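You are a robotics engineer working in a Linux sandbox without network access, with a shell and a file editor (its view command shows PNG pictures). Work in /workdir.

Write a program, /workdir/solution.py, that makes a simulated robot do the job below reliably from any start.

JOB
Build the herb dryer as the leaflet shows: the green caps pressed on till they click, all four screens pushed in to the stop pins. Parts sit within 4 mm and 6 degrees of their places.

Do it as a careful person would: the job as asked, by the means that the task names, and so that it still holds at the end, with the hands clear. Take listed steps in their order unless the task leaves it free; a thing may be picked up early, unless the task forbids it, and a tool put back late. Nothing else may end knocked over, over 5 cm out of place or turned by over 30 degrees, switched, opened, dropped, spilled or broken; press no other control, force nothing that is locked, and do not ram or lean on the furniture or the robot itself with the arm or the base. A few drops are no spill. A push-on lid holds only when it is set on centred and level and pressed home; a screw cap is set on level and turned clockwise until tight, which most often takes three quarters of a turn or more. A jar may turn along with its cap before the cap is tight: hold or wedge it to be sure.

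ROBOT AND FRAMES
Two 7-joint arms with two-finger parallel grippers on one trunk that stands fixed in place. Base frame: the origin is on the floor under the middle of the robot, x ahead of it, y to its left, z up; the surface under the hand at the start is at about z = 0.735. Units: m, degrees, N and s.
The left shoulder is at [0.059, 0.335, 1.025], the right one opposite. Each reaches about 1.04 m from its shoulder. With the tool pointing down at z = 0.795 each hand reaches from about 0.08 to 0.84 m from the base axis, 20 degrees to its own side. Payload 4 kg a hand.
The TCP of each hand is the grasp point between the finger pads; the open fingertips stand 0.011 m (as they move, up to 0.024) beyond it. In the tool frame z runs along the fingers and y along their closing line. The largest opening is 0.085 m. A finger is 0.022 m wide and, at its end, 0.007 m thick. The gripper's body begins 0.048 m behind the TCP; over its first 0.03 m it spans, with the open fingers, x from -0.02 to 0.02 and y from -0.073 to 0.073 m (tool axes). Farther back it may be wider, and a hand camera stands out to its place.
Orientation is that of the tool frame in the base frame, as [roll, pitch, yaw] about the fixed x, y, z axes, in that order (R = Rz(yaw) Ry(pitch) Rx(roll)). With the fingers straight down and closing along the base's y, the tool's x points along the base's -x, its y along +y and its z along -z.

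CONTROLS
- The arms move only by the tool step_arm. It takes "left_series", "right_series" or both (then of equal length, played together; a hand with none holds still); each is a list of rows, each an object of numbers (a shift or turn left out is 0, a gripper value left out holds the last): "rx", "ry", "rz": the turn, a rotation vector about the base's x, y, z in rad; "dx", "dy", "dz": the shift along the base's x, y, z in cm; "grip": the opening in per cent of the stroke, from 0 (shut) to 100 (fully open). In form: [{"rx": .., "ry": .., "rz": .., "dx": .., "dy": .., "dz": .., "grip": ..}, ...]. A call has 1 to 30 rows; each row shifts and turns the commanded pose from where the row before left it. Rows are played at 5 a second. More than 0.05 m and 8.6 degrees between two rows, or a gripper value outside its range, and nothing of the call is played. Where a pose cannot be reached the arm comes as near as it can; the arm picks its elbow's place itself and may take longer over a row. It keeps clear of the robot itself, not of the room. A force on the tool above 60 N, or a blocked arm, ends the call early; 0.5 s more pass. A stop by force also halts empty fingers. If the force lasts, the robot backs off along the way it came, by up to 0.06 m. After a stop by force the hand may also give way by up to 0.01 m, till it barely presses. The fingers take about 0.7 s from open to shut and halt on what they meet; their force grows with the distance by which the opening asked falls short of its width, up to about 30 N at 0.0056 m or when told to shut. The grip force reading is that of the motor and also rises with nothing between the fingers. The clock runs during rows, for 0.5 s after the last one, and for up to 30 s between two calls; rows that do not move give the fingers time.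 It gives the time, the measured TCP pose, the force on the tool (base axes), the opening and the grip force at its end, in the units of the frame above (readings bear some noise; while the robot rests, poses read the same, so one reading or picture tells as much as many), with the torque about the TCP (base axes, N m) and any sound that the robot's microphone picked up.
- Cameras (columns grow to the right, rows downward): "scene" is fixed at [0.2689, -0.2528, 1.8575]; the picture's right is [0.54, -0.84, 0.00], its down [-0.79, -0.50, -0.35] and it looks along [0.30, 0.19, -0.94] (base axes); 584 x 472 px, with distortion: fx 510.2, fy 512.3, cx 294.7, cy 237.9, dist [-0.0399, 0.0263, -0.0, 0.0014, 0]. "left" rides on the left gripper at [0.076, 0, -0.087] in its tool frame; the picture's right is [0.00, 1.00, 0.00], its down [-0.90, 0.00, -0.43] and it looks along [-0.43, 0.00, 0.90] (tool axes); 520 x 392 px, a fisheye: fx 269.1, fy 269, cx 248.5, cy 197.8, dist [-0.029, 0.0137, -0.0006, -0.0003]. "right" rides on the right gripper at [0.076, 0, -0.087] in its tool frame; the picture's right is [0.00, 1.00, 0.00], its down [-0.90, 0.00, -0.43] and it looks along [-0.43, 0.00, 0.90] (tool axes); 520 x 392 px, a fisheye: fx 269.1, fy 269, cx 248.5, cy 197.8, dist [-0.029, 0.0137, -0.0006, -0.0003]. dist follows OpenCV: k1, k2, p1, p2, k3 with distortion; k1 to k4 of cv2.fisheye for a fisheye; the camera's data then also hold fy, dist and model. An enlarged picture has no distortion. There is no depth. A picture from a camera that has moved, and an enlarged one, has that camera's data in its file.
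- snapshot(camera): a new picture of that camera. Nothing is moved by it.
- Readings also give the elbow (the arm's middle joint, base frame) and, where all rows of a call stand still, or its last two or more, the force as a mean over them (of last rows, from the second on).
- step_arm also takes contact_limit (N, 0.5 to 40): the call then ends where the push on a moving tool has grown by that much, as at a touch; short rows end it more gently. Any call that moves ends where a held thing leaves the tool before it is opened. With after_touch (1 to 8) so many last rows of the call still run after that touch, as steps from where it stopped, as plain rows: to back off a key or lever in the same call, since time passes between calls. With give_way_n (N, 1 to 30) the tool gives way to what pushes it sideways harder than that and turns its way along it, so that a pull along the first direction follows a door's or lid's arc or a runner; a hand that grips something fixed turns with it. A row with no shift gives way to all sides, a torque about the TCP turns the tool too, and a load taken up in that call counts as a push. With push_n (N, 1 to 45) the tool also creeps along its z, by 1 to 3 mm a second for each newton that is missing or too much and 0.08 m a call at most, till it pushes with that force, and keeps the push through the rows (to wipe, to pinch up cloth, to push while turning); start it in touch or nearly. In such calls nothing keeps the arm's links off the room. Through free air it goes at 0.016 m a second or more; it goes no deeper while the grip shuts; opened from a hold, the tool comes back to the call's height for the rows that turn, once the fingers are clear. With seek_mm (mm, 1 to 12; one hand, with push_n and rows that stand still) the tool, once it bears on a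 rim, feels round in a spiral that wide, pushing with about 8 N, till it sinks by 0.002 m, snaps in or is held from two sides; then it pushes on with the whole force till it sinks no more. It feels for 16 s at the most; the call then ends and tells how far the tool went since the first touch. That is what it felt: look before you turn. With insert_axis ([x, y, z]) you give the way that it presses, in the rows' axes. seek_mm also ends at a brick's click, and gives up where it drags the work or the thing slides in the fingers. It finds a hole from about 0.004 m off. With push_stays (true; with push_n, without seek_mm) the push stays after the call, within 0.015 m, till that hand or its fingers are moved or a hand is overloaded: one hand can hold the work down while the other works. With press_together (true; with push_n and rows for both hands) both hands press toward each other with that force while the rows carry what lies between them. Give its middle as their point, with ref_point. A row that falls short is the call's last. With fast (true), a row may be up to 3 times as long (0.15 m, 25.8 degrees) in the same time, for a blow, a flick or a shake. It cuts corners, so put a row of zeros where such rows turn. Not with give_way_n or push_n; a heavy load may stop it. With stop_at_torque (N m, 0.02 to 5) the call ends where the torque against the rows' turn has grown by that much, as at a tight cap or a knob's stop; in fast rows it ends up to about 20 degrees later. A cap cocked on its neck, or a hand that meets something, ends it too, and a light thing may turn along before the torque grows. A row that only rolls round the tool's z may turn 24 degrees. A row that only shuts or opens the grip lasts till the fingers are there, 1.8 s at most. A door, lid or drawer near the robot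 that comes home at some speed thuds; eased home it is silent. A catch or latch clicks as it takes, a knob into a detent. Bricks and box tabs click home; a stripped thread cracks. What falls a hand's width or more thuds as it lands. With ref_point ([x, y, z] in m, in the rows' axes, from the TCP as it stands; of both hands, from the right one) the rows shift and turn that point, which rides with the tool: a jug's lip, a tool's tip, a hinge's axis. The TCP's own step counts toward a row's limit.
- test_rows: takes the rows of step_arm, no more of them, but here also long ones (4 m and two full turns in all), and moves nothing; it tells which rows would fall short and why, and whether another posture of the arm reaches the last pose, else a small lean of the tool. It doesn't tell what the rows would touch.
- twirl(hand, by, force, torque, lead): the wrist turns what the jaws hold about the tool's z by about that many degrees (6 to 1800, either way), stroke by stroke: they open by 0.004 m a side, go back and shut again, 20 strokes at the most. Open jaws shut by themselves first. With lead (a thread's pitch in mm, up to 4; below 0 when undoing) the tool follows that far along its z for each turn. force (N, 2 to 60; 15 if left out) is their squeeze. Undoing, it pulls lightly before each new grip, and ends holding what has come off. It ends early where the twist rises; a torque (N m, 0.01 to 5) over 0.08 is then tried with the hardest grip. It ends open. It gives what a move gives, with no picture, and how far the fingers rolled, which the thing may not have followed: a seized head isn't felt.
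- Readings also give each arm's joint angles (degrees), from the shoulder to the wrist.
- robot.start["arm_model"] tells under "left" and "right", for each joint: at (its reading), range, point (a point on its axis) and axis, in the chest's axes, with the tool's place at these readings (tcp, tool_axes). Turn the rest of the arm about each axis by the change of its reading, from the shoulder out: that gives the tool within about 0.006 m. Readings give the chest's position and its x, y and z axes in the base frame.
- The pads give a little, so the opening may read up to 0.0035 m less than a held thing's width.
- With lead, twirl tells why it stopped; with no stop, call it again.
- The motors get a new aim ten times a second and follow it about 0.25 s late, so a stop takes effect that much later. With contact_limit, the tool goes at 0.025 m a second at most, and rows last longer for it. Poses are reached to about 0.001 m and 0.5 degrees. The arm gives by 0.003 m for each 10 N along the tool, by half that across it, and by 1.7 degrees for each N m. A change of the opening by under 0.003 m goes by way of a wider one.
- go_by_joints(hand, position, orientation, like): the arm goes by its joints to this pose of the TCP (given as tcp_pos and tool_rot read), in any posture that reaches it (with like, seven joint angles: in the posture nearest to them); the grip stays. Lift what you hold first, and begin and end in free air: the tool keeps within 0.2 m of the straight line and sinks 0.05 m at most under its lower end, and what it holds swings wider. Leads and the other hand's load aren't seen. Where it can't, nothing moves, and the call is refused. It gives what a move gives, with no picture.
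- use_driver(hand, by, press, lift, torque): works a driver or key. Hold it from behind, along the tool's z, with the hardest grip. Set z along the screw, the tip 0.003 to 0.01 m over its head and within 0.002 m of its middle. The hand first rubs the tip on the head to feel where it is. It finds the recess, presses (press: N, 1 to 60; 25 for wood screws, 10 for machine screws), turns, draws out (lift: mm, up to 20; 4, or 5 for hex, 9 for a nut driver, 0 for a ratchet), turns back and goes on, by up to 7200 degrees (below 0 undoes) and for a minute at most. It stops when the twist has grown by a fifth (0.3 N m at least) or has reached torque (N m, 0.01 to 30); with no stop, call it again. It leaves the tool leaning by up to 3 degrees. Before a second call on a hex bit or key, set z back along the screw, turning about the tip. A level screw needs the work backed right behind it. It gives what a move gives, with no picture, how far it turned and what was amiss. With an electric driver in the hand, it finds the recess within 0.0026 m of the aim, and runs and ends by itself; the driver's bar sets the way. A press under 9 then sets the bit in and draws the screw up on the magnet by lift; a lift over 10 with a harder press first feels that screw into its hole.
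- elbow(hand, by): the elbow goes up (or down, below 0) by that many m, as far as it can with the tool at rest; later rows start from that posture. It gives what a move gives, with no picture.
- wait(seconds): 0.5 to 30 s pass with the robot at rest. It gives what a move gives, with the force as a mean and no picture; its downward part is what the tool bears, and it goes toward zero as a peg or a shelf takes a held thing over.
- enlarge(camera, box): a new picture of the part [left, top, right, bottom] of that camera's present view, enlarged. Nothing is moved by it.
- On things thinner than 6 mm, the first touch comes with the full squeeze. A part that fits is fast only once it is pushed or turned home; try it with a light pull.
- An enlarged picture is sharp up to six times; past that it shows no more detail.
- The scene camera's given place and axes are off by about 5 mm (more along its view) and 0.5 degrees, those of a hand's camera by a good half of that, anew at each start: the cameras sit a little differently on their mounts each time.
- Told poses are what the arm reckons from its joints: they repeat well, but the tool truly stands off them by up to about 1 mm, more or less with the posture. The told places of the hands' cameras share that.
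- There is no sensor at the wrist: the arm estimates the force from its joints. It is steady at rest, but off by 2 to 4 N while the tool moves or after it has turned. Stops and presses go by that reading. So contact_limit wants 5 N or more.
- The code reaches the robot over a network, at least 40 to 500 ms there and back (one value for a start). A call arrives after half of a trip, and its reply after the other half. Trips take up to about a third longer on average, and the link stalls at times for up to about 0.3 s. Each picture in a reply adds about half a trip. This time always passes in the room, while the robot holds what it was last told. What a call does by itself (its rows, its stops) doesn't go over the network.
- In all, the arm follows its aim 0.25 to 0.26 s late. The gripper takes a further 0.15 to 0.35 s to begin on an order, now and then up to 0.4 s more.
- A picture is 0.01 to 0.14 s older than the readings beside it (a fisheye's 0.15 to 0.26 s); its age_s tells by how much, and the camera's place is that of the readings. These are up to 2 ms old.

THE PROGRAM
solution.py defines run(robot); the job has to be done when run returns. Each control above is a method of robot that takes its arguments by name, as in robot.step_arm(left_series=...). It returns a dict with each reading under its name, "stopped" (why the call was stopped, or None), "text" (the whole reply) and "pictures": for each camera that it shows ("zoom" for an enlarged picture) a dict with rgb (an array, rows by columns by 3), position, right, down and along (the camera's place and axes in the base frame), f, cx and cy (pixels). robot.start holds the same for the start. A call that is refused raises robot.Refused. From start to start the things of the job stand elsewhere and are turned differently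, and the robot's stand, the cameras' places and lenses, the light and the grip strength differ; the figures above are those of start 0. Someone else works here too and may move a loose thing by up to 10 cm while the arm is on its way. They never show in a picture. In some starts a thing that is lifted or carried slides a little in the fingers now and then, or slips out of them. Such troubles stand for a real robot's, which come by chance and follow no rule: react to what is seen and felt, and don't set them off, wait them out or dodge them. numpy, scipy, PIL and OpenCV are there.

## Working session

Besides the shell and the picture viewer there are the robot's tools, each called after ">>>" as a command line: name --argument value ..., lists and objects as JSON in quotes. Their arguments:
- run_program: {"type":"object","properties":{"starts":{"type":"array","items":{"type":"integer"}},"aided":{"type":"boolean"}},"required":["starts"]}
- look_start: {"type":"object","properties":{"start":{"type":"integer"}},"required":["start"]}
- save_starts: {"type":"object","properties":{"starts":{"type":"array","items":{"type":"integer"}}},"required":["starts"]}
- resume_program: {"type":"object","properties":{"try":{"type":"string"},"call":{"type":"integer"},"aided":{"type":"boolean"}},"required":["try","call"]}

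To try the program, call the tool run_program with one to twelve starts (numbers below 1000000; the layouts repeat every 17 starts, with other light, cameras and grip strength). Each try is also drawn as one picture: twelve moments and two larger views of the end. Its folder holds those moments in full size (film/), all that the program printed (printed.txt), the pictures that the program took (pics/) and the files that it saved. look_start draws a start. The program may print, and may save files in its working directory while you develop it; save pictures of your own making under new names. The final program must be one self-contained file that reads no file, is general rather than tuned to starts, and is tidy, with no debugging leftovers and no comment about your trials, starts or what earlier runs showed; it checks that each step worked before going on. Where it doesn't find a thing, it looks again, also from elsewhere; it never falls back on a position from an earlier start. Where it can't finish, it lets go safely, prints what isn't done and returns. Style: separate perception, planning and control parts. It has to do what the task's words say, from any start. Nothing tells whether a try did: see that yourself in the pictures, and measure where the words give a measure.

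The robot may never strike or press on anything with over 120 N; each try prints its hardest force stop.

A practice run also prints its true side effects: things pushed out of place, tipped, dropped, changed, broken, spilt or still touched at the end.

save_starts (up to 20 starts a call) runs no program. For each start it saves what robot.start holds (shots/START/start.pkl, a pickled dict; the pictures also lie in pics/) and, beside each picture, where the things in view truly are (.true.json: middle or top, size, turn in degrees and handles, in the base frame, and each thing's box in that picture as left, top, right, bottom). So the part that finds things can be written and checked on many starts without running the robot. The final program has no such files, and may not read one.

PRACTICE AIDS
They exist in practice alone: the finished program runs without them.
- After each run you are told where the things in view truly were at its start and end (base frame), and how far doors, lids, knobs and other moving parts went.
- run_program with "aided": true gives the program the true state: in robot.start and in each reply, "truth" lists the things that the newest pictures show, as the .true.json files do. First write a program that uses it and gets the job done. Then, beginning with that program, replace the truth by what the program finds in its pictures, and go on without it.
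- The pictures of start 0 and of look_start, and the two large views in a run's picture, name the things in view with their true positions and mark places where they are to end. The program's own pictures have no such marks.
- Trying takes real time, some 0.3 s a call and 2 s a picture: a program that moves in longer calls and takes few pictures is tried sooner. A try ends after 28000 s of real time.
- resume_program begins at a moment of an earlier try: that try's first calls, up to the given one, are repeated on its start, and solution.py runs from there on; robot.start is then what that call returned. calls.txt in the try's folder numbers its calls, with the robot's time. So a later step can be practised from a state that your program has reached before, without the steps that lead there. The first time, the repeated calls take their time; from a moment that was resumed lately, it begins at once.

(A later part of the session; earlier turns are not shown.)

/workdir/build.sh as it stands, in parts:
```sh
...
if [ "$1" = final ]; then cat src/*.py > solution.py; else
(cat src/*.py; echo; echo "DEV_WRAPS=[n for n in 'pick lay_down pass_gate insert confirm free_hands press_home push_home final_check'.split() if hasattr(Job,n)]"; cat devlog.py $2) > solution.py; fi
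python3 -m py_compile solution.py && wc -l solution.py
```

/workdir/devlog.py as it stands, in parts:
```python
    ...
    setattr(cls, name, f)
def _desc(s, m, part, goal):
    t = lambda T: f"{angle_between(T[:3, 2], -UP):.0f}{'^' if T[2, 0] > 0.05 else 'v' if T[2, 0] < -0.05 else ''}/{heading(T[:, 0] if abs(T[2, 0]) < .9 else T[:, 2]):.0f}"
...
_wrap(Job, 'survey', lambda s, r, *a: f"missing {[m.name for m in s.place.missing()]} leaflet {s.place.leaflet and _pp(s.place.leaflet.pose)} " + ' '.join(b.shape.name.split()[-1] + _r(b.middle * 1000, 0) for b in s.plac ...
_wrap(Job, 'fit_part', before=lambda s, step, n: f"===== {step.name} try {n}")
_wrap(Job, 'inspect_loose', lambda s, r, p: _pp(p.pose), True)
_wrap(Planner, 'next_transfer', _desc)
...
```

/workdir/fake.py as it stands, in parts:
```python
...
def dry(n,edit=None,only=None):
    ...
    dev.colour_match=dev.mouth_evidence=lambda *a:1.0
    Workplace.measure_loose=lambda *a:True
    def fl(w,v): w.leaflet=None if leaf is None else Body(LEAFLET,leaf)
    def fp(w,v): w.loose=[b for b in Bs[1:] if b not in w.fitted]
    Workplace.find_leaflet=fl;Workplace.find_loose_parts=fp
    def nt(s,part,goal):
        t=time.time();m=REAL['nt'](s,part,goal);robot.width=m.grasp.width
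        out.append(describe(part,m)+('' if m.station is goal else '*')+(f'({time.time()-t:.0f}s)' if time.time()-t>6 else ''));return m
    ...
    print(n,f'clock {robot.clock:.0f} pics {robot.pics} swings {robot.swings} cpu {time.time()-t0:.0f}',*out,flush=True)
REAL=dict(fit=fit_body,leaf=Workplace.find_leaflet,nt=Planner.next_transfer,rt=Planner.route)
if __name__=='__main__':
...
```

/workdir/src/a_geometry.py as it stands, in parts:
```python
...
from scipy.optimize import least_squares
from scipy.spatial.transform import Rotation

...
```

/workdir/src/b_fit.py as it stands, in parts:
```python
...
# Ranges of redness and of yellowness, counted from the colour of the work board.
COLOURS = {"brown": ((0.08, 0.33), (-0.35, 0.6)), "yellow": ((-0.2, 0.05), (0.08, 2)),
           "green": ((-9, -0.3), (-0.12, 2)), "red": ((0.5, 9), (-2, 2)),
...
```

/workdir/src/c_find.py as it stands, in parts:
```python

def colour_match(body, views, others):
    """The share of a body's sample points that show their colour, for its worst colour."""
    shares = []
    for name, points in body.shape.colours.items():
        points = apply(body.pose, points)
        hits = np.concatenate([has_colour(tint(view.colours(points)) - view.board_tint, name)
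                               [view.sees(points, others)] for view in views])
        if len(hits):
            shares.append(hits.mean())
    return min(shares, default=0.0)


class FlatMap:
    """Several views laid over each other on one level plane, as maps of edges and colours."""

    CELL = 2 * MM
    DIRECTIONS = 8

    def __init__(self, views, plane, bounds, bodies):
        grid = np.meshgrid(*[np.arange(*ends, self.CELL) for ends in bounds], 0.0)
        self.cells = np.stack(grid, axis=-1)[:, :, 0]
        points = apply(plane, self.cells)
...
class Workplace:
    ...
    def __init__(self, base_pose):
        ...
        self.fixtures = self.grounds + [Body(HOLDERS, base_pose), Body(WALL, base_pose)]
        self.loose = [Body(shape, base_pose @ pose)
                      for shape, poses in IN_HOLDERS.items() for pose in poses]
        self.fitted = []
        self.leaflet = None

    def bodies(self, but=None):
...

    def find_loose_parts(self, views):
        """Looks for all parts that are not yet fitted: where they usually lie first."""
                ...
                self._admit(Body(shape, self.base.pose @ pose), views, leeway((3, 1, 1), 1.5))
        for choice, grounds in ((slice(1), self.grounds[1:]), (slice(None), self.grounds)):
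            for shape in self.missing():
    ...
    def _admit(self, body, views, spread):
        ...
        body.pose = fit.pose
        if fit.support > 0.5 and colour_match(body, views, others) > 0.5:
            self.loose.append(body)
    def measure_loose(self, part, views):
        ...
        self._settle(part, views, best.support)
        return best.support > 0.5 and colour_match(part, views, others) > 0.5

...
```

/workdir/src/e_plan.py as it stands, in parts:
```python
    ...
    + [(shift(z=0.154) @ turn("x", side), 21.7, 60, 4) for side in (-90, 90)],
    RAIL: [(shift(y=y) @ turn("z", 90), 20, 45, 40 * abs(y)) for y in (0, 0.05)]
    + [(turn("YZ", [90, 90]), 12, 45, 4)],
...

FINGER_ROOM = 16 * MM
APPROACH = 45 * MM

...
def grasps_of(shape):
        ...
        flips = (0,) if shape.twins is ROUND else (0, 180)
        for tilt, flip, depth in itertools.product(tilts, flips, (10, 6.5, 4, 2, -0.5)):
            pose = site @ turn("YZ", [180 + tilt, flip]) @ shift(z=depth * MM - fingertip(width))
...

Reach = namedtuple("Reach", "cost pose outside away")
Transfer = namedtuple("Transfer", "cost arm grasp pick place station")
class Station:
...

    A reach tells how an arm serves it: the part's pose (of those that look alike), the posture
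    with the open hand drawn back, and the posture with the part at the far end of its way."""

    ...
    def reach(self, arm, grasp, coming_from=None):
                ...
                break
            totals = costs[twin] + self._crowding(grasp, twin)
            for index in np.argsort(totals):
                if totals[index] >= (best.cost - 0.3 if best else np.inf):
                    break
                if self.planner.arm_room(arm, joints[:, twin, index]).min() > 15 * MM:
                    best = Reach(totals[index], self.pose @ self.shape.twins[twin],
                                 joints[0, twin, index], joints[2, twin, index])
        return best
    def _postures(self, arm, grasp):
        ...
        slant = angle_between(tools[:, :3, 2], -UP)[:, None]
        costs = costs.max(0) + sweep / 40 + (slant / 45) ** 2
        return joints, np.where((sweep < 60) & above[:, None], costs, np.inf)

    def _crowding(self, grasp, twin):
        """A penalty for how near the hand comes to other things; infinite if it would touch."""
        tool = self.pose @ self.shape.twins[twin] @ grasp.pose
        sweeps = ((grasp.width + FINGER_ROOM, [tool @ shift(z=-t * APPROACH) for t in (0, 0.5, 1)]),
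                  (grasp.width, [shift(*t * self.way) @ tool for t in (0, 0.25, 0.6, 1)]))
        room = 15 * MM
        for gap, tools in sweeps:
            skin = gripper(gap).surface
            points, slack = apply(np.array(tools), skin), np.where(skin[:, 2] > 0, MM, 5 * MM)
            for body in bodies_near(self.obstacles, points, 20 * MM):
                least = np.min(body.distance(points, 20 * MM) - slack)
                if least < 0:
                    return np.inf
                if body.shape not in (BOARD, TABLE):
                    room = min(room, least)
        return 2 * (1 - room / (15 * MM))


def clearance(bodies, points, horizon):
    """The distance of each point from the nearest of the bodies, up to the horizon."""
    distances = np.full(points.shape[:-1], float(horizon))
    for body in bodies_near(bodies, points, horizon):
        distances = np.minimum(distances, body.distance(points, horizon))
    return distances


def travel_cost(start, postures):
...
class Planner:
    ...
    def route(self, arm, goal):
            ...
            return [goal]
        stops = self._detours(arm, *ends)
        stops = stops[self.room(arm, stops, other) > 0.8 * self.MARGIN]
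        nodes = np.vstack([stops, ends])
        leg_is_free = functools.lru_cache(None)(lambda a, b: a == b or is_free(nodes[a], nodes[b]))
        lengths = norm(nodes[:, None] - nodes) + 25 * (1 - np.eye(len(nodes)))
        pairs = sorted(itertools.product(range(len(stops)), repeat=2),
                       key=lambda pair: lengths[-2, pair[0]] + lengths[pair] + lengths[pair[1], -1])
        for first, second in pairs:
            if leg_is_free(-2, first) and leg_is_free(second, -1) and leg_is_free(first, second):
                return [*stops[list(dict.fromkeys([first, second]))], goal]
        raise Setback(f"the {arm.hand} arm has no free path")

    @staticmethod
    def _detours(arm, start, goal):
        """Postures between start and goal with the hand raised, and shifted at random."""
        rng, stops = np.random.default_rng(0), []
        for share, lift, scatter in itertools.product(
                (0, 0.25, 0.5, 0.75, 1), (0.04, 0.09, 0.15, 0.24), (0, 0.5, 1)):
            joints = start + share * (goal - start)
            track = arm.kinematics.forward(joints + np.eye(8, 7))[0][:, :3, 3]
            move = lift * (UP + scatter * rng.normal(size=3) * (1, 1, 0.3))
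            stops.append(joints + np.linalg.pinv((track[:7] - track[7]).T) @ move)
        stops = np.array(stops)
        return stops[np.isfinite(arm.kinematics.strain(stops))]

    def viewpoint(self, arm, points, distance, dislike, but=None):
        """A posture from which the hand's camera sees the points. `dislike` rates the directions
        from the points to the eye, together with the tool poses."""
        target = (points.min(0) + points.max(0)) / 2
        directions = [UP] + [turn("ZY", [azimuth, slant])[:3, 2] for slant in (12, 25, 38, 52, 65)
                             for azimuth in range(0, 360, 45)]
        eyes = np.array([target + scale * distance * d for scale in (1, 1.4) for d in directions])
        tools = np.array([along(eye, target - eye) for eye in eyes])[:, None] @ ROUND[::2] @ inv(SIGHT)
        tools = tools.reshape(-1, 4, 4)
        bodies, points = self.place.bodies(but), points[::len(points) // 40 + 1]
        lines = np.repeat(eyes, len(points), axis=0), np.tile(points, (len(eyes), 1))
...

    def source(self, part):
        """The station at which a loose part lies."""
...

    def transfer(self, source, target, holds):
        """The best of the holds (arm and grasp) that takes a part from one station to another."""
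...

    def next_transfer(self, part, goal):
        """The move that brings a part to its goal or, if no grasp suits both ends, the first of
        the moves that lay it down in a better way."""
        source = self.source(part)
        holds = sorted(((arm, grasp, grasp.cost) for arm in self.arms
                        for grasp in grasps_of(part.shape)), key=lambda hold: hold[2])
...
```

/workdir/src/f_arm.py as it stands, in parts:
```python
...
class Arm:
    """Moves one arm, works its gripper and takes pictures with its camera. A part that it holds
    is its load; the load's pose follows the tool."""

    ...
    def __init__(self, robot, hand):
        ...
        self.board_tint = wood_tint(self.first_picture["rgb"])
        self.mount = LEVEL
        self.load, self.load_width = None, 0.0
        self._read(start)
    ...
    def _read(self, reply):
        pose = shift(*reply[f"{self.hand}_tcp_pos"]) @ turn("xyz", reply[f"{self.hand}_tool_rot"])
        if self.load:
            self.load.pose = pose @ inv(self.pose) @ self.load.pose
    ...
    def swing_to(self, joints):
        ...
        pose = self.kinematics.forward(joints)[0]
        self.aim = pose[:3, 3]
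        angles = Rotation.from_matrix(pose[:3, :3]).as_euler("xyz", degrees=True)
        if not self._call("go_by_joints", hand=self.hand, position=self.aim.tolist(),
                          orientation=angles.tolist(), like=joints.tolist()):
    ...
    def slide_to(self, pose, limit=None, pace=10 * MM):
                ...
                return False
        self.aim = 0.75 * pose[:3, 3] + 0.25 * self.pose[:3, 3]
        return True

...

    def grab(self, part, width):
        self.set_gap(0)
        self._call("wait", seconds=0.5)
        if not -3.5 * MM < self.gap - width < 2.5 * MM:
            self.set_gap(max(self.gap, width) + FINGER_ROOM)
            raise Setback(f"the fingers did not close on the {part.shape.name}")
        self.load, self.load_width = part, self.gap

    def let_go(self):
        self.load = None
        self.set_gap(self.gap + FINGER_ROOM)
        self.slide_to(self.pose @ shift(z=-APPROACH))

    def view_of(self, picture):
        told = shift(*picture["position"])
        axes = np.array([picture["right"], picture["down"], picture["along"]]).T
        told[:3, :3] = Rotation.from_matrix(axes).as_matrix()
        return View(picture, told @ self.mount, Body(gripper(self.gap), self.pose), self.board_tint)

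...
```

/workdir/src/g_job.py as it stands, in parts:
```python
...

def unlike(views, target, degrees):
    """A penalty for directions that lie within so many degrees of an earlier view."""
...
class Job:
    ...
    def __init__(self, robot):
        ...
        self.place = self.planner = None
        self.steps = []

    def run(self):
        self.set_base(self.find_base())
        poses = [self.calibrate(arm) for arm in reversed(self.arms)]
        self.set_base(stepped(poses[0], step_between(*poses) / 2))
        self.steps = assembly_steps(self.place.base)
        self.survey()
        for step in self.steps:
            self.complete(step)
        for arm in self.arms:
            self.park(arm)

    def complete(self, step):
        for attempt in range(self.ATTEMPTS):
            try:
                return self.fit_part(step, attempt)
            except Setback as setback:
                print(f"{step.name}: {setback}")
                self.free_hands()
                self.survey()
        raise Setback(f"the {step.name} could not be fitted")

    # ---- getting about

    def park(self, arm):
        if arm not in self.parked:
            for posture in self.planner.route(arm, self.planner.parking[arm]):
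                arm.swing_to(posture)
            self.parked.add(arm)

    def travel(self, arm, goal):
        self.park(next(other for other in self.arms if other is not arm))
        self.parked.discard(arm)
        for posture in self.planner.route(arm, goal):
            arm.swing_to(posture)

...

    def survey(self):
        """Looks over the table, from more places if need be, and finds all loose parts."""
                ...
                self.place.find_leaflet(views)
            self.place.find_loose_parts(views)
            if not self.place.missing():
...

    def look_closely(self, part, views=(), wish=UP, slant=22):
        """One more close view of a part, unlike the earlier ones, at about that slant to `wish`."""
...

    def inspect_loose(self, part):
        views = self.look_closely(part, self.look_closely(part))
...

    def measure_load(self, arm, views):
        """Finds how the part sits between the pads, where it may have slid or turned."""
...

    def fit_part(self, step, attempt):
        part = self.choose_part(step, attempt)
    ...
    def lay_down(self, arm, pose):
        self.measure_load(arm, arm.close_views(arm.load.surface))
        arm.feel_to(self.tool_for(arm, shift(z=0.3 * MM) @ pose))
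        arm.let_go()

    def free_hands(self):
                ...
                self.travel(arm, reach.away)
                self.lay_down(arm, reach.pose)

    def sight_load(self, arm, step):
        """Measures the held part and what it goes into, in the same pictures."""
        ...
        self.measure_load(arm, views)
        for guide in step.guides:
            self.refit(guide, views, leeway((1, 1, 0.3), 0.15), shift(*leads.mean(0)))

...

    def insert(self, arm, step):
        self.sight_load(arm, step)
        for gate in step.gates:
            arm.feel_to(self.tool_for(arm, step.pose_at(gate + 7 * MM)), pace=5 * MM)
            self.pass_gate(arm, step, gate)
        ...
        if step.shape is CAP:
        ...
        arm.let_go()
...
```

```bash
cd /workdir && cat > t10.py <<'EOF'
from state import *
n,k=int(sys.argv[1]),int(sys.argv[2])
job=state(n,k);st=job.steps[k];part=job.choose_part(st,0);P=job.planner
print(pp(part.pose),'near',[(b.shape.name,round(float(b.distance(part.surface,0.05).min()*1000))) for b in job.place.bodies(part) if b.distance(part.surface,0.05).min()<0.04])
way=(st.gates[0]+0.018)*st.direction
goal=Station(P,part,st.pose_at(0),way);src=P.source(part)
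for g in grasps_of(part.shape):
    o=[]
    for arm in job.arms:
        a=src.reach(arm,g);b=goal.reach(arm,g)
        j,c=goal._postures(arm,g)
        o+=[a and round(float(a.cost),1),b and round(float(b.cost),1),int(np.isfinite(c.min(1,initial=np.inf)).sum())]
    if o[1] or o[4] if sys.argv[3]=='g' else o[0] or o[3]: print(pp(g.pose),g.area,g.sight,o)
EOF
export PYTHONWARNINGS=ignore; python3 t10.py 2 2 g | head -30; python3 t10.py 8 3 s | head -20
```

```text
[496.  16. 750.] [0. 0. 0.] near [('work board', 0), ('table', 9), ('top rail', 23)]
[-0.   -9.85  9.85] [180.  45. -90.] 312 1.0 [None, 2.1, 1, None, 2.3, 1]
[ -0.   -12.33  12.33] [180.  45. -90.] 268 1.0 [None, 2.1, 1, None, 2.3, 1]
[ -0.   -14.09  14.09] [180.  45. -90.] 240 1.0 [None, 2.1, 1, None, 2.3, 1]
[ -0.   -15.51  15.51] [180.  45. -90.] 208 1.0 [None, 2.1, 1, None, 2.3, 1]
[ -0.   -17.28  17.28] [180.  45. -90.] 176 1.0 [None, 2.1, 1, None, 2.3, 1]
[-0.   -9.85  9.85] [180. -45.  90.] 312 0.5 [None, 2.1, 1, None, 2.3, 1]
[ -0.   -12.33  12.33] [180. -45.  90.] 268 0.5 [None, 2.1, 1, None, 2.3, 1]
[ -0.   -14.09  14.09] [180. -45.  90.] 240 0.5 [None, 2.1, 1, None, 2.3, 1]
[ -0.   -15.51  15.51] [180. -45.  90.] 208 0.5 [None, 2.1, 1, None, 2.3, 1]
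[ -0.   -17.28  17.28] [180. -45.  90.] 176 0.5 [None, 2.1, 1, None, 2.3, 1]
[-0.   -6.97 12.06] [-180.   30.  -90.] 296 1.0 [None, 2.9, 1, None, None, 0]
[-0.   -8.72 15.1 ] [-180.   30.  -90.] 264 1.0 [None, 2.9, 1, None, None, 0]
[-0.   -9.97 17.26] [-180.   30.  -90.] 232 1.0 [None, 3.0, 1, None, None, 0]
[ -0.   -10.97  18.99] [-180.   30.  -90.] 196 1.0 [None, 3.0, 1, None, None, 0]
[ -0.   -12.22  21.16] [-180.   30.  -90.] 140 1.0 [None, 3.0, 1, None, None, 0]
[-0.   -6.97 12.06] [180. -30.  90.] 296 0.5 [None, 2.9, 1, None, None, 0]
[-0.   -8.72 15.1 ] [180. -30.  90.] 264 0.5 [None, 2.9, 1, None, None, 0]
[-0.   -9.97 17.26] [180. -30.  90.] 232 0.5 [None, 3.0, 1, None, None, 0]
[ -0.   -10.97  18.99] [180. -30.  90.] 196 0.5 [None, 3.0, 1, None, None, 0]
[ -0.   -12.22  21.16] [180. -30.  90.] 140 0.5 [None, 3.0, 1, None, None, 0]
[ 0.    6.97 12.06] [-180.  -30.  -90.] 296 0.5 [None, 2.9, 1, None, None, 0]
[ 0.    8.72 15.1 ] [-180.  -30.  -90.] 264 0.5 [None, 2.9, 1, None, None, 0]
[ 0.    9.97 17.26] [-180.  -30.  -90.] 232 0.5 [None, 3.0, 1, None, None, 0]
[ 0.   10.97 18.99] [-180.  -30.  -90.] 196 0.5 [None, 3.0, 1, None, None, 0]
[ 0.   12.22 21.16] [-180.  -30.  -90.] 140 0.5 [None, 3.0, 1, None, None, 0]
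[ 0.    6.97 12.06] [180.  30.  90.] 296 1.0 [None, 2.9, 1, None, None, 0]
[ 0.    8.72 15.1 ] [180.  30.  90.] 264 1.0 [None, 2.9, 1, None, None, 0]
[ 0.    9.97 17.26] [180.  30.  90.] 232 1.0 [None, 3.0, 1, None, None, 0]
[ 0.   10.97 18.99] [180.  30.  90.] 196 1.0 [None, 3.0, 1, None, None, 0]
[ 291. -172.  741.] [0. 0. 2.] near [('work board', 7), ('table', 0), ('green cap', 22)]
```

```bash
cd /workdir && cat > ed.py <<'EOF'
def edit(path,*pairs):
    s=open(path).read()
    for a,b in zip(pairs[::2],pairs[1::2]):
        if isinstance(a,tuple):
            i=s.index(a[0]);j=s.index(a[1],i) if a[1] else len(s);s=s[:i]+b+s[j:]
        else:
            assert s.count(a)==1,(path,s.count(a),a);s=s.replace(a,b)
    open(path,'w').write(s)
EOF
python3 - <<'EOF'
from ed import edit
edit('src/a_geometry.py',"from scipy.spatial.transform","from scipy.sparse.csgraph import dijkstra\nfrom scipy.spatial.transform")
edit('src/b_fit.py','"yellow": ((-0.2, 0.05), (0.08, 2))','"yellow": ((-0.2, 0.05), (0.06, 2))')
edit('src/c_find.py',
('def colour_match','class FlatMap'),'''def colour_match(body, views, others):
    """The share of a body's sample points that show their colour, as a mean over its colours."""
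    shares = []
    for name, points in body.shape.colours.items():
        points, hits = apply(body.pose, points), []
        for view in views:
            seen = view.sees(points, others)
            seen &= ~body.hides(points + 16 * MM * unit(view.eye - points), view.eye)
            hits.extend(has_colour(tint(view.colours(points)) - view.board_tint, name)[seen])
        if hits:
            shares.append(np.mean(hits))
    return np.mean(shares) if shares else 0.3


def is_recognised(body, support, views, others):
    """Whether edges and colours together show that the body is there."""
    colour = colour_match(body, views, others)
    return support > 0.45 and colour > 0.25 and support + 0.5 * colour > 0.9


''',
('    def find_loose_parts','        for choice, grounds'),'''    def find_loose_parts(self, views, guesses):
        """Looks for all parts that are not yet fitted: where they were and where they are guessed
        to be, then all over in their usual attitude, then in any attitude."""
        guesses, self.loose = self.loose + guesses, []
        for guess in guesses:
            if guess.shape in self.missing():
                self._admit(Body(guess.shape, guess.pose), views, leeway((3, 2, 1), 1.5))
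''',
"        if fit.support > 0.5 and colour_match(body, views, others) > 0.5:","        if is_recognised(body, fit.support, views, others):",
"        return best.support > 0.5 and colour_match(part, views, others) > 0.5","        return is_recognised(part, best.support, views, others)",
'''        self.loose = [Body(shape, base_pose @ pose)
                      for shape, poses in IN_HOLDERS.items() for pose in poses]
        self.fitted = []
        self.leaflet = None
''','''        self.loose, self.fitted = self.parts_in_holders(), []
        self.leaflet = None

    def parts_in_holders(self):
        return [Body(shape, self.base.pose @ pose)
                for shape, poses in IN_HOLDERS.items() for pose in poses]
''')
edit('src/e_plan.py',
"20, 45, 40 * abs(y)) for y in (0, 0.05)]","20, 45, 40 * y) for y in (0, 0.05, 0.085)]",
"flips, (10, 6.5, 4, 2, -0.5)):","flips, DEPTHS):",
'''FINGER_ROOM = 16 * MM
''','''# How far the fingertips may go beyond a pinch, and how much wider than the part they may open.
DEPTHS = (10, 6.5, 4.3, 1.8, -1, -4.3)
FINGER_ROOMS = (16 * MM, 9 * MM, 4 * MM)
''',
'"cost pose outside away")','"cost pose opening outside away")',
'''the part's pose (of those that look alike), the posture
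    with the open hand drawn back, and the posture with the part at the far end of its way."""''','''the part's pose (of those that look alike), how wide the
    hand opens, its posture when drawn back, and that with the part at the far end of its way."""''',
'''            totals = costs[twin] + self._crowding(grasp, twin)
''','''            crowding, opening = self._crowding(grasp, twin)
            totals = costs[twin] + crowding
''',
"self.pose @ self.shape.twins[twin],\n","self.pose @ self.shape.twins[twin], opening,\n",
".min() > 15 * MM:",".min() > Planner.MARGIN:",
'''        costs = costs.max(0) + sweep / 40 + (slant / 45) ** 2
''','''        across = max(-np.sign(arm.kinematics.shoulder[1]) * self.pose[1, 3] - 0.1, 0)
        costs = costs.max(0) + sweep / 40 + (slant / 45) ** 2 + 10 * across
''',
('    def _crowding','def clearance'),'''    def _crowding(self, grasp, twin):
        """A penalty for how near the hand comes to other things (infinite if it would touch), and
        the widest opening for which there is room."""
        tool = self.pose @ self.shape.twins[twin] @ grasp.pose
        laden = self._room(grasp.width, [shift(*t * self.way) @ tool for t in (0, 0.25, 0.6, 1)])
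        for penalty, extra in enumerate(FINGER_ROOMS if laden > 0 else ()):
            opening = grasp.width + extra
            empty = self._room(opening, [tool @ shift(z=-t * APPROACH) for t in (0, 0.5, 1)])
            if empty > 0:
                return 1.5 * penalty + 2 - min(laden, empty) / (7.5 * MM), opening
        return np.inf, None

    def _room(self, gap, tools):
        """The hand's spare distance from other things; the floor counts only if it is touched."""
        skin, room = gripper(gap).surface, 15 * MM
        points, slack = apply(np.array(tools), skin), np.where(skin[:, 2] > 0, MM, 5 * MM)
        for body in bodies_near(self.obstacles, points, 20 * MM):
            least = np.min(body.distance(points, 20 * MM) - slack)
            if least < 0:
                return least
            if body.shape not in (BOARD, TABLE):
                room = min(room, least)
        return room


''',
('        stops = self._detours(arm, *ends)','    def viewpoint'),'''        stops = self._detours(arm, *ends)
        nodes = np.vstack([ends, stops[self.room(arm, stops, other) > self.MARGIN]])
        leg_is_free = functools.lru_cache(None)(lambda a, b: is_free(nodes[a], nodes[b]))
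        lengths = norm(nodes[:, None] - nodes) ** 1.3 + 60
        for _ in range(4000):
            onward, path = dijkstra(lengths, indices=1, return_predecessors=True)[1], [0]
            if onward[0] < 0:
                break
            while path[-1] != 1:
                path.append(onward[path[-1]])
            blocked = [leg for leg in zip(path, path[1:]) if not leg_is_free(*sorted(leg))]
            if not blocked:
                return list(nodes[path[1:]])
            for a, b in blocked:
                lengths[a, b] = lengths[b, a] = np.inf
        raise Setback(f"the {arm.hand} arm has no free path")

    @staticmethod
    def _detours(arm, start, goal):
        """Postures at and between start and goal with the hand raised, and shifted at random."""
        rng, stops = np.random.default_rng(0), []
        for share, lift, scatter in itertools.product(
                (0, 0, 0.17, 0.33, 0.5, 0.67, 0.83, 1, 1), (0.03, 0.06, 0.1, 0.16, 0.24, 0.32),
                (0, 0.3, 0.6, 1, 1.3)):
            shares = share + scatter * share * (1 - share) * rng.normal(size=7)
            joints = start + shares * (goal - start)
            move = lift * (UP + scatter * rng.normal(size=3) * (1, 1, 0.4))
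            for _ in range(3):
                track = arm.kinematics.forward(joints + np.eye(8, 7))[0][:, :3, 3]
                joints = joints + np.linalg.pinv((track[:7] - track[7]).T) @ move / 3
            stops.append(joints)
        stops = np.array(stops)
        return stops[np.isfinite(arm.kinematics.strain(stops))]

''',
('    def source(self','    def transfer('),'',
'''    def next_transfer(self, part, goal):
        """The move that brings a part to its goal or, if no grasp suits both ends, the first of
        the moves that lay it down in a better way."""
        source = self.source(part)
''','''    def next_transfer(self, part, source, goal):
        """The move that brings a part to its goal or, if no grasp suits both ends, the first of
        the moves that lay it down in a better way."""
''')
edit('src/f_arm.py',
'''    is its load; the load's pose follows the tool."""''','''    is its load; the load's pose follows the tool. `mount` and `bias` correct the told pose of the
    camera and the told place of the hand."""''',
"self.mount = LEVEL\n","self.mount = self.bias = LEVEL\n",
'''        pose = shift(*reply[f"{self.hand}_tcp_pos"]) @ turn("xyz", reply[f"{self.hand}_tool_rot"])
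''','''        pose = (self.bias @ shift(*reply[f"{self.hand}_tcp_pos"])
                @ turn("xyz", reply[f"{self.hand}_tool_rot"]))
''',
'''        self.aim = pose[:3, 3]
        angles''','''        self.aim = (self.bias @ pose)[:3, 3]
        angles''',
"position=self.aim.tolist()","position=pose[:3, 3].tolist()",
'''        self.aim = 0.75 * pose[:3, 3] + 0.25 * self.pose[:3, 3]
''','''        self.aim = pose[:3, 3] + 0.25 * np.clip(self.pose[:3, 3] - pose[:3, 3], -MM, MM)
''',
('    def grab(','    def view_of'),'''    def grab(self, part, width):
        opening = self.gap
        self.set_gap(0)
        self._call("wait", seconds=0.5)
        if not -3.5 * MM < self.gap - width < 2.5 * MM:
            self.let_go(opening)
            raise Setback(f"the fingers did not close on the {part.shape.name}")
        self.load, self.load_width = part, self.gap

    def let_go(self, opening):
        """Takes the push off the tool, opens the fingers and draws them back."""
        self.load = None
        if norm(self.aim - self.pose[:3, 3]) > MM:
            self.slide_to(self.pose)
        self.set_gap(opening)
        self.slide_to(self.pose @ shift(z=-APPROACH))

''',
"        return View(picture, told @ self.mount, Body(gripper(self.gap), self.pose), self.board_tint)",
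"        hand = Body(gripper(self.gap), self.pose)\n        return View(picture, self.bias @ told @ self.mount, hand, self.board_tint)")
EOF
cat > src/g_steps.py <<'EOF'


# ======================================================================================
# The job
# ======================================================================================

class Step:
    """The fitting of one part. It goes to its seat along a straight way, against `direction`.

    gates: how far from the seat it enters an opening; probe: how far it is put in before that is
    checked; slack: how far it may end from the seat (mm, along the base's axes); guides: the
    bodies that fix the seat; part: the body that sits there once the step is done."""

    direction, slack = UP, (3, 3, 1.8)

    def __init__(self, name, base):
        self.name, self.base, self.part = name, base, None

    @property
    def way(self):
        """From the seat to where the part is well clear of its guides."""
        return (self.gates[0] + 18 * MM) * self.direction

    def pose_at(self, distance):
        """Where the part is to be held at this distance from its seat."""
        return shift(*distance * self.direction) @ self.seat()

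    def offset(self, part):
        return part.middle - apply(self.seat(), self.shape.middle)

    def is_entered(self, part):
        """Whether the part is somewhere on the way to its seat."""
        nearest = np.clip(self.offset(part) @ self.direction, 0, norm(self.way)) * self.direction
        return part.is_near(shift(*nearest) @ self.seat(), 12, 12)

    def is_seated(self, part):
        offset = self.offset(part) @ self.base.pose[:3, :3]
        return np.all(np.abs(offset) / MM < self.slack) and part.is_near(self.seat(), 8, 5)


class FrameStep(Step):
    """A frame tends to lean toward its runners. Set against the slot's inner wall, it cannot."""

    shape, gates, probe, slack = FRAME, [18 * MM], 3 * MM, (3, 6, 2.5)

    def __init__(self, name, base, side):
        super().__init__(name, base)
        self.side, self.guides = side, [base]

    def seat(self):
        return (self.base.pose @ shift(0, 0.081 * self.side, -self.gates[0])
                @ turn("z", 90 + 90 * self.side))

    def pose_at(self, distance):
        at_wall = shift(y=1.8 * MM) @ turn("x", 0.8) if distance < 10 * MM else LEVEL
        return super().pose_at(distance) @ at_wall

    def point(self, x, z):
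        """A point in the fitted frame's middle plane; x counts toward the rear of the dryer."""
        return apply(self.part.pose, np.array([-self.side * x, 0, z]) * MM)


class RailStep(Step):
    """A rail is hooked aslant over the right dowel, which it then draws along till its other hole
    is over the left one."""

    shape, gates, probe, slack = RAIL, [29.3 * MM, 15.3 * MM], 6 * MM, (3, 3, 2)

    def __init__(self, name, base, frames, x):
        super().__init__(name, base)
        self.frames, self.x = frames, x

    @property
    def guides(self):
        return [frame.part for frame in self.frames]

    def seat(self):
        right, left = (frame.point(self.x, 170.7) for frame in self.frames)
        pose = shift(*(right + left) / 2) @ turn("z", heading(left - right) - 90)
        return pose @ shift(y=-(inv(self.base.pose) @ pose)[1, 3])

    def pose_at(self, distance):
        pose = super().pose_at(distance)
        if distance < 8 * MM:
            return pose
        frame = self.frames[0 if distance > 23 * MM else 1]
        x, y, _ = apply(inv(pose), frame.point(self.x, 185))
        return pose @ shift(x, y - 0.081 * frame.side) @ turn("x", 5)


class CapStep(Step):
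    shape, gates, probe = CAP, [10.3 * MM], 4 * MM

    def __init__(self, name, base, frame, rail):
        super().__init__(name, base)
        self.frame, self.rail = frame, rail

    @property
    def guides(self):
        return [self.frame.part]

    def seat(self):
        return shift(*self.frame.point(self.rail.x, 185.7))


class PinStep(Step):
    shape, gates, probe, slack = PIN, [175 * MM, 16.3 * MM], 6 * MM, (3, 3, 3)

    def __init__(self, name, base, rail, side):
        super().__init__(name, base)
        self.rail, self.side = rail, side

    @property
    def guides(self):
        return [self.rail.part, self.base]

    def holes(self):
        lower = apply(self.base.pose, (0.048, 0.035 * self.side, 0))
        uppers = apply(self.rail.part.pose, [(0, -0.035, 0), (0, 0.035, 0)]) + 6 * MM * UP
        return lower, min(uppers, key=lambda upper: norm(upper - lower))

    @property
    def direction(self):
        lower, upper = self.holes()
        return unit(upper - lower)

    def seat(self):
        return along(self.holes()[1], self.direction) @ shift(z=-0.175)


class ScreenStep(Step):
    """A screen is carried in just above its runners and let down on them near the pins."""

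    shape, gates, probe, slack = SCREEN, [104.5 * MM], 25 * MM, (3, 3, 2.5)

    def __init__(self, name, base, frames, height):
        super().__init__(name, base)
        self.frames, self.height = frames, height

    @property
    def guides(self):
        return [frame.part for frame in self.frames]

    @property
    def direction(self):
        return -self.base.pose[:3, 0]

    def seat(self):
        middle = np.mean([frame.point(0, self.height) for frame in self.frames], axis=0)
        _, y, z = apply(inv(self.base.pose), middle)
        return self.base.pose @ shift(-5 * MM, y, z)

    def pose_at(self, distance):
        return shift(z=(3 if distance > 10 * MM else 0.5) * MM) @ super().pose_at(distance)


def assembly_steps(base):
    """The steps in the order of the leaflet."""
    sides = {"right": -1, "left": 1}
    frames = [FrameStep(f"{name} side frame", base, side) for name, side in sides.items()]
    rails = [RailStep(f"{name} rail", base, frames, x)
             for name, x in (("rear", 48.2), ("front", -48.2))]
    caps = [CapStep(f"{name} cap of the {rail.name}", base, frame, rail)
            for rail in rails for name, frame in zip(sides, frames)]
    pins = [PinStep(f"{name} stop pin", base, rails[0], side) for name, side in sides.items()]
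    screens = [ScreenStep(f"screen {number}", base, frames, height)
               for number, height in enumerate(RUNNER_TOPS, 1)]
    return frames + rails + caps + pins + screens
EOF
python3 - <<'EOF'
from ed import edit
import os
s=open('src/g_job.py').read();open('src/h_job.py','w').write('\n\n'+s[s.index('def unlike'):]);os.remove('src/g_job.py')
edit('src/h_job.py',
'''        self.steps = []
''','''        self.steps, self.tried_spots = [], []
''',
('        self.set_base(self.find_base())','    # ---- getting about'),'''        self.set_base(self.find_base())
        poses = {arm: self.calibrate(arm) for arm in self.arms}
        self.set_base(stepped(poses[self.arms[0]], step_between(*poses.values()) / 2))
        for arm, pose in poses.items():
            arm.bias = shift(*self.place.base.pose[:3, 3] - pose[:3, 3])
        self.steps = assembly_steps(self.place.base)
        self.survey([])
        for step in self.steps:
            self.complete(step)

    def complete(self, step):
        self.tried_spots = []
        for attempt in range(self.ATTEMPTS):
            try:
                if attempt:
                    self.free_hands()
                    self.survey([Body(step.shape, shift(*distance * step.direction) @ step.seat())
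                                 for distance in (0, *step.gates)])
                return self.fit_part(step)
            except Setback as setback:
                print(f"{step.name}: {setback}")
        raise Setback(f"the {step.name} could not be fitted")

    def stand_clear(self):
        """Empties the hands and takes them away from the work."""
        for action in [self.free_hands] + [functools.partial(self.park, arm) for arm in self.arms]:
            try:
                if self.planner:
                    action()
            except Setback as setback:
                print(f"While standing clear: {setback}")

''',
"def survey(self):","def survey(self, guesses):",
"self.place.find_loose_parts(views)","self.place.find_loose_parts(views, self.place.parts_in_holders() + guesses)",
('    def inspect_loose','    def measure_load'),'''    def inspect(self, part, step):
        """Measures a part that is not yet fitted and, if it is among them, the step's guides."""
        entered = step.is_entered(part)
        wish, slant = (step.direction + 0.6 * UP, 35) if entered else (UP, 22)
        views = self.look_closely(part, self.look_closely(part, [], wish, slant), wish, slant)
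        if entered and self.refit(part, views, leeway(2, 1.5)):
            for guide in step.guides:
                self.refit(guide, views, leeway((1.5, 2, 0.7), (1, 0.3, 0.3)), shift(*part.middle))
            return
        found = self.place.measure_loose(part, views)
        if found and part.shape is CAP and abs(part.pose[2, 2]) < 0.8:
            if mouth_evidence(part, views, self.place.bodies(part)) < 0.5:
                end = -np.sign(part.pose[0, 2]) * part.pose[:3, 2]
                views = self.look_closely(part, views, end + 0.8 * UP, 0)
                found = self.place.measure_loose(part, views)
        if not found:
            raise Setback(f"the {part.shape.name} is not where it was")

    def refit(self, body, views, spread, frame=None):
        """Corrects a body's pose from new views, if it shows in them."""
        others = self.place.bodies(body)
        fit = fit_body(body, views, others, spread, shift(*body.middle) if frame is None else frame)
        found = is_recognised(Body(body.shape, fit.pose), fit.support, views, others)
        if found:
            body.pose = fit.pose
        return found

''',
"def look_closely(self, part, views=(), wish=UP, slant=22):","def look_closely(self, part, views, wish, slant):",
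('    def fit_part','    @staticmethod\n    def tool_for'),'''    def fit_part(self, step):
        """Moves a part, as often as it takes, till it is seen to sit in its place."""
        part = self.choose_part(step)
        for _ in range(6):
            self.inspect(part, step)
            if step.is_seated(part):
                self.place.loose.remove(part)
                self.place.fitted.append(part)
                step.part = part
                return
            source = Station(self.planner, part, part.pose, self.way_out(part, step))
            goal = Station(self.planner, part, step.seat(), step.way)
            move = self.planner.next_transfer(part, source, goal)
            self.pick(part, move, source.way)
            self.travel(move.arm, move.place.away)
            if move.station is goal:
                self.insert(move.arm, step)
            else:
                self.lay_down(move.arm, move.place.pose)
            move.arm.let_go(move.place.opening)
        raise Setback(f"the {part.shape.name} does not come to sit in its place")

    def choose_part(self, step):
        """The part that is easiest to bring to the seat; those that gave trouble come last."""
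        def effort(part):
            needed = step_between(part.pose, part.nearest_twin(step.seat()))
            tries = sum(norm(spot - part.middle) < 15 * MM for spot in self.tried_spots)
            return not step.is_entered(part), tries // 2, norm(needed[:3]) + 0.2 * norm(needed[3:])

        part = min((part for part in self.place.loose if part.shape is step.shape),
                   key=effort, default=None)
        if part is None:
            raise Setback(f"no {step.shape.name} is in sight")
        self.tried_spots.append(part.middle)
        return part

    @staticmethod
    def way_out(part, step):
        """The straight move that frees a part from where it is."""
        if step.is_entered(part):
            return step.way - step.direction * (step.offset(part) @ step.direction)
        return UP * (0.07 if part.shape in IN_HOLDERS and part.pose[2, 2] > 0.9 else 0.045)

    def pick(self, part, move, way):
        arm = move.arm
        part.pose = move.pick.pose
        arm.set_gap(move.pick.opening)
        self.travel(arm, move.pick.outside)
        views = arm.close_views(part.surface)
        if not self.refit(part, views, leeway((1.5, 1.5, 0.5), (0.3, 0.3, 1))):
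            raise Setback(f"the {part.shape.name} is not where it was")
        tool = part.pose @ move.grasp.pose
        arm.feel_to(tool @ shift(z=-0.6 * APPROACH), pace=6 * MM)
        if not arm.feel_to(tool, pace=4 * MM) and norm(tool[:3, 3] - arm.pose[:3, 3]) > 3 * MM:
            arm.slide_to(tool @ shift(z=-APPROACH))
            raise Setback(f"the hand met something on its way to the {part.shape.name}")
        arm.grab(part, move.grasp.width)
        arm.slide_to(shift(*way) @ tool, pace=6 * MM)
        self.measure_load(arm, arm.close_views(part.surface))

''',
'''0.3 * MM) @ pose))
        arm.let_go()
''','''0.3 * MM) @ pose))
''',
'''                self.lay_down(arm, reach.pose)
''','''                self.lay_down(arm, reach.pose)
                arm.let_go(reach.opening)
''',
"leeway((1, 1, 0.3), 0.15), shift(*leads.mean(0)))","leeway((1, 1.5, 0.3), (0.4, 0.15, 0.15)), centre)",
"        for guide in step.guides:\n            self.refit(guide, views, leeway((1, 1.5","        centre = shift(*leads.mean(0))\n        for guide in step.guides:\n            self.refit(guide, views, leeway((1, 1.5",
('    def insert(',None),'''    def insert(self, arm, step):
        outside = arm.pose
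        try:
            self.sight_load(arm, step)
            for gate in step.gates:
                arm.feel_to(self.tool_for(arm, step.pose_at(gate + 7 * MM)), pace=5 * MM)
                self.pass_gate(arm, step, gate)
            arm.feel_to(self.tool_for(arm, step.pose_at(4 * MM)), pace=4 * MM)
            arm.feel_to(self.tool_for(arm, step.pose_at(-3 * MM)), pace=MM)
            if step.shape is CAP:
                arm.slide_to(self.tool_for(arm, step.pose_at(-14 * MM)), limit=35, pace=MM)
        except Setback:
            back = (outside[:3, 3] - arm.pose[:3, 3]) @ step.direction
            arm.feel_to(shift(*back * step.direction) @ arm.pose, limit=20)
            raise


def run(robot):
    job = Job(robot)
    try:
        job.run()
        outcome = "The herb dryer is built."
    except Setback as setback:
        left = ", ".join(step.name for step in job.steps if step.part is None) or "everything"
        outcome = f"Stopped because {setback}. Not done: {left}."
    job.stand_clear()
    print(outcome)
''')
edit('fake.py',"def nt(s,part,goal):","def nt(s,part,src,goal):","(s,part,goal);robot","(s,part,src,goal);robot","def fp(w,v):","def fp(w,v,g):",
"    Workplace.measure_loose=lambda *a:True\n","""    Workplace.measure_loose=lambda *a:True
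    def ins(s,arm,step): REAL['ins'](s,arm,step);arm.slide_to(s.tool_for(arm,step.seat()))
    Job.insert=ins
""","rt=Planner.route)","rt=Planner.route,ins=Job.insert)")
edit('state.py',"choose_part(st,0)","choose_part(st)")
edit('t10.py',"choose_part(st,0)","choose_part(st)","goal=Station(P,part,st.pose_at(0),way);src=P.source(part)","goal=Station(P,part,st.seat(),way);src=Station(P,part,part.pose,job.way_out(part,st))")
edit('devlog.py',"def _desc(s, m, part, goal)","def _desc(s, m, part, src, goal)","lambda s, step, n: f\"===== {step.name} try {n}\"","lambda s, step: f\"===== {step.name}\"",
"_wrap(Job, 'inspect_loose', lambda s, r, p: _pp(p.pose), True)","""_wrap(Job, 'inspect', lambda s, r, p, st: _pp(p.pose) + (f" ENTERED seated={st.is_seated(p)} off" + _r(st.offset(p) * 1000) + _r(np.degrees(step_between(p.nearest_twin(st.seat()), p.pose)[3:])) if st.is_entered(p) else ''), True)
_free = Job.free_hands
def _count(s):
    _S['setbacks'] = _S.get('setbacks', 0) + 1
    if _S['setbacks'] > DEV_MAX: raise RuntimeError('too many setbacks')
    _free(s)
Job.free_hands = _count""")
edit('build.sh','''echo "DEV_WRAPS''','''echo "DEV_MAX=${1:-99}"; echo "DEV_WRAPS''')
EOF
./par.sh fake.py 10 13 1 2 8 3 4 16
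```

```text
10 clock 1019 pics 156 swings 166 cpu 90 [route 6 0s] fra:r1>0,484,c4 fra:l1>0,484,c4 rai:r15v>15v,176,c5 rai:r0>0,176,c8 cap:r0>0,252,c4 cap:l15v>15v,204,c5 cap:r0>0,252,c4 cap:l0>0,252,c4 pin:r30v>30v,184,c7 pin:l30v>30v,184,c7 scr:l30v>30v,172,c8 [route 3 20s] scr:r15^>15^,124,c8 [route 4 13s] scr:r15^>15^,224,c7 [route 4 0s] [route 4 1s] scr:l30^>30^,172,c9 [route 4 0s] [route 4 0s] The herb dryer is built.
13 clock 1091 pics 161 swings 174 cpu 132 fra:r1>0,484,c3 fra:l1>0,484,c3 rai:l0>0,220,c6 rai:l15v>15v,176,c4 cap:r15v>15v,260,c6 cap:l0>0,252,c4 cap:l15v>15v,260,c6 cap:r20^>105v,156,c15 [route 4 3s] pin:r30v>30v,184,c7(10s) pin:l15v>15v,228,c6 scr:r30v>30v,172,c10 [route 4 19s] scr:l15^>15^,124,c9 [route 4 18s] scr:l15^>15^,224,c7 [route 4 0s] [route 4 1s] scr:l15v>15v,224,c4*(12s) [route 2 6s] scr:r30^>30^,200,c7 [route 4 0s] The herb dryer is built.
2 clock 293 pics 47 swings 50 cpu 13 [route 5 0s] fra:r15v>15v,496,c5 fra:l1>0,440,c6 rai:l30v>30v,132,c10 front rail: no grasp brings the top rail to its place
1 clock 1028 pics 156 swings 165 cpu 65 [route 6 0s] fra:r1>0,484,c4 fra:l1>0,484,c4 rai:l15v>15v,116,c9 rai:l15v>15v,176,c4 cap:r15v>15v,160,c6 cap:l15v>15v,204,c5 cap:r30v>30v,208,c7 cap:l0>0,252,c6 pin:r30v>30v,184,c8 pin:l30v>30v,184,c7 scr:l30v>30v,172,c8 scr:r45^>45^,172,c8 scr:r30^>30^,172,c5 [route 4 5s] scr:l30^>30^,172,c7 [route 4 4s] The herb dryer is built.
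3 clock 792 pics 125 swings 124 cpu 70 [route 4 0s] [route 6 0s] fra:r1>0,484,c4 fra:l1>0,484,c4 rai:r15v>15v,176,c4 rai:r15v>15v,176,c4 cap:r0>0,252,c5 cap:l15v>15v,204,c6 cap:r0>0,252,c4 cap:l15v>15v,260,c5 pin:r15v>15v,180,c6 pin:l30v>30v,184,c7(14s) scr:l30v>30v,172,c11 
  ROUTE left load screen room [0.0355 0.0095] armroom [0.06   0.0554] [[30.0, 31.0, -17.0, 135.0, 105.0, 30.0, 36.0], [71.0, 41.0, -16.0, 111.0, 63.0, 46.0, 45.0]] ['[426.13 131.   818.1 ] [-180.   30. -180.]', '[269.63 -84.01 808.6 ] [-180.   30.  180.]']
 screen 1: the left arm has no free path [route 4 0s]
8 clock 1106 pics 161 swings 176 cpu 132 fra:r1>0,484,c4 fra:l15v>15v,496,c4 rai:r0>0,220,c6 rai:l0>0,176,c11 cap:r30v>30v,208,c7 cap:l15v>15v,204,c6(15s) cap:l15v>15v,260,c7 cap:r0>90v,96,c12 pin:r15v>15v,180,c6 pin:l30v>30v,184,c7(20s) scr:l30v>30v,172,c9 [route 4 12s] scr:r15^>15^,124,c11 [route 4 7s] scr:r15^>15^,224,c7 scr:r15v>15v,224,c4*(9s) [route 2 7s] scr:l30^>30^,200,c7 [route 4 0s] [route 4 1s] The herb dryer is built.
4 clock 1089 pics 161 swings 178 cpu 100 [route 5 0s] fra:r1>0,484,c4 fra:l15v>15v,496,c5 rai:r15v>15v,116,c9 [route 4 2s] rai:r15v>15v,176,c4 cap:r15v>15v,272,c5 cap:l30v>30v,168,c8 cap:r0>0,252,c4 cap:l0>0,252,c5 pin:r30v>30v,184,c7 pin:l30v>30v,184,c8 scr:l30v>30v,172,c9 [route 2 11s] scr:l15^>15^,124,c8 scr:r30^>30^,172,c6 [route 4 1s] scr:r15v>15v,224,c5* [route 3 19s] scr:l30^>30^,200,c7 [route 4 0s] The herb dryer is built.
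16 clock 1121 pics 166 swings 188 cpu 129 fra:r1>0,484,c4 fra:l1>0,484,c4 rai:r0>0,220,c7 rai:r15v>15v,176,c3 cap:r15v>15v,204,c7 cap:r15v>15v,272,c5 cap:r0>0,252,c4 cap:l30v>60^,156,c8*(22s) [route 4 1s] cap:r15>90v,188,c10 [route 4 0s] pin:r15^>15^,228,c7 pin:l30v>30v,184,c7(9s) scr:l30v>30v,172,c9 [route 4 14s] scr:r15^>15^,124,c9 [route 4 8s] scr:r15^>15^,224,c7 [route 4 0s] [route 4 1s] scr:r15v>15v,224,c4*(11s) scr:l30^>30^,200,c7 [route 4 0s] The herb dryer is built.
```

```bash
cd /workdir && ./build.sh 3; PYTHONWARNINGS=ignore python3 t10.py 2 3 s | head -12
```

```text
1939 solution.py
[451.   4. 745.] [  0. -30.   0.] near [('work board', 1), ('table', 0)]
```

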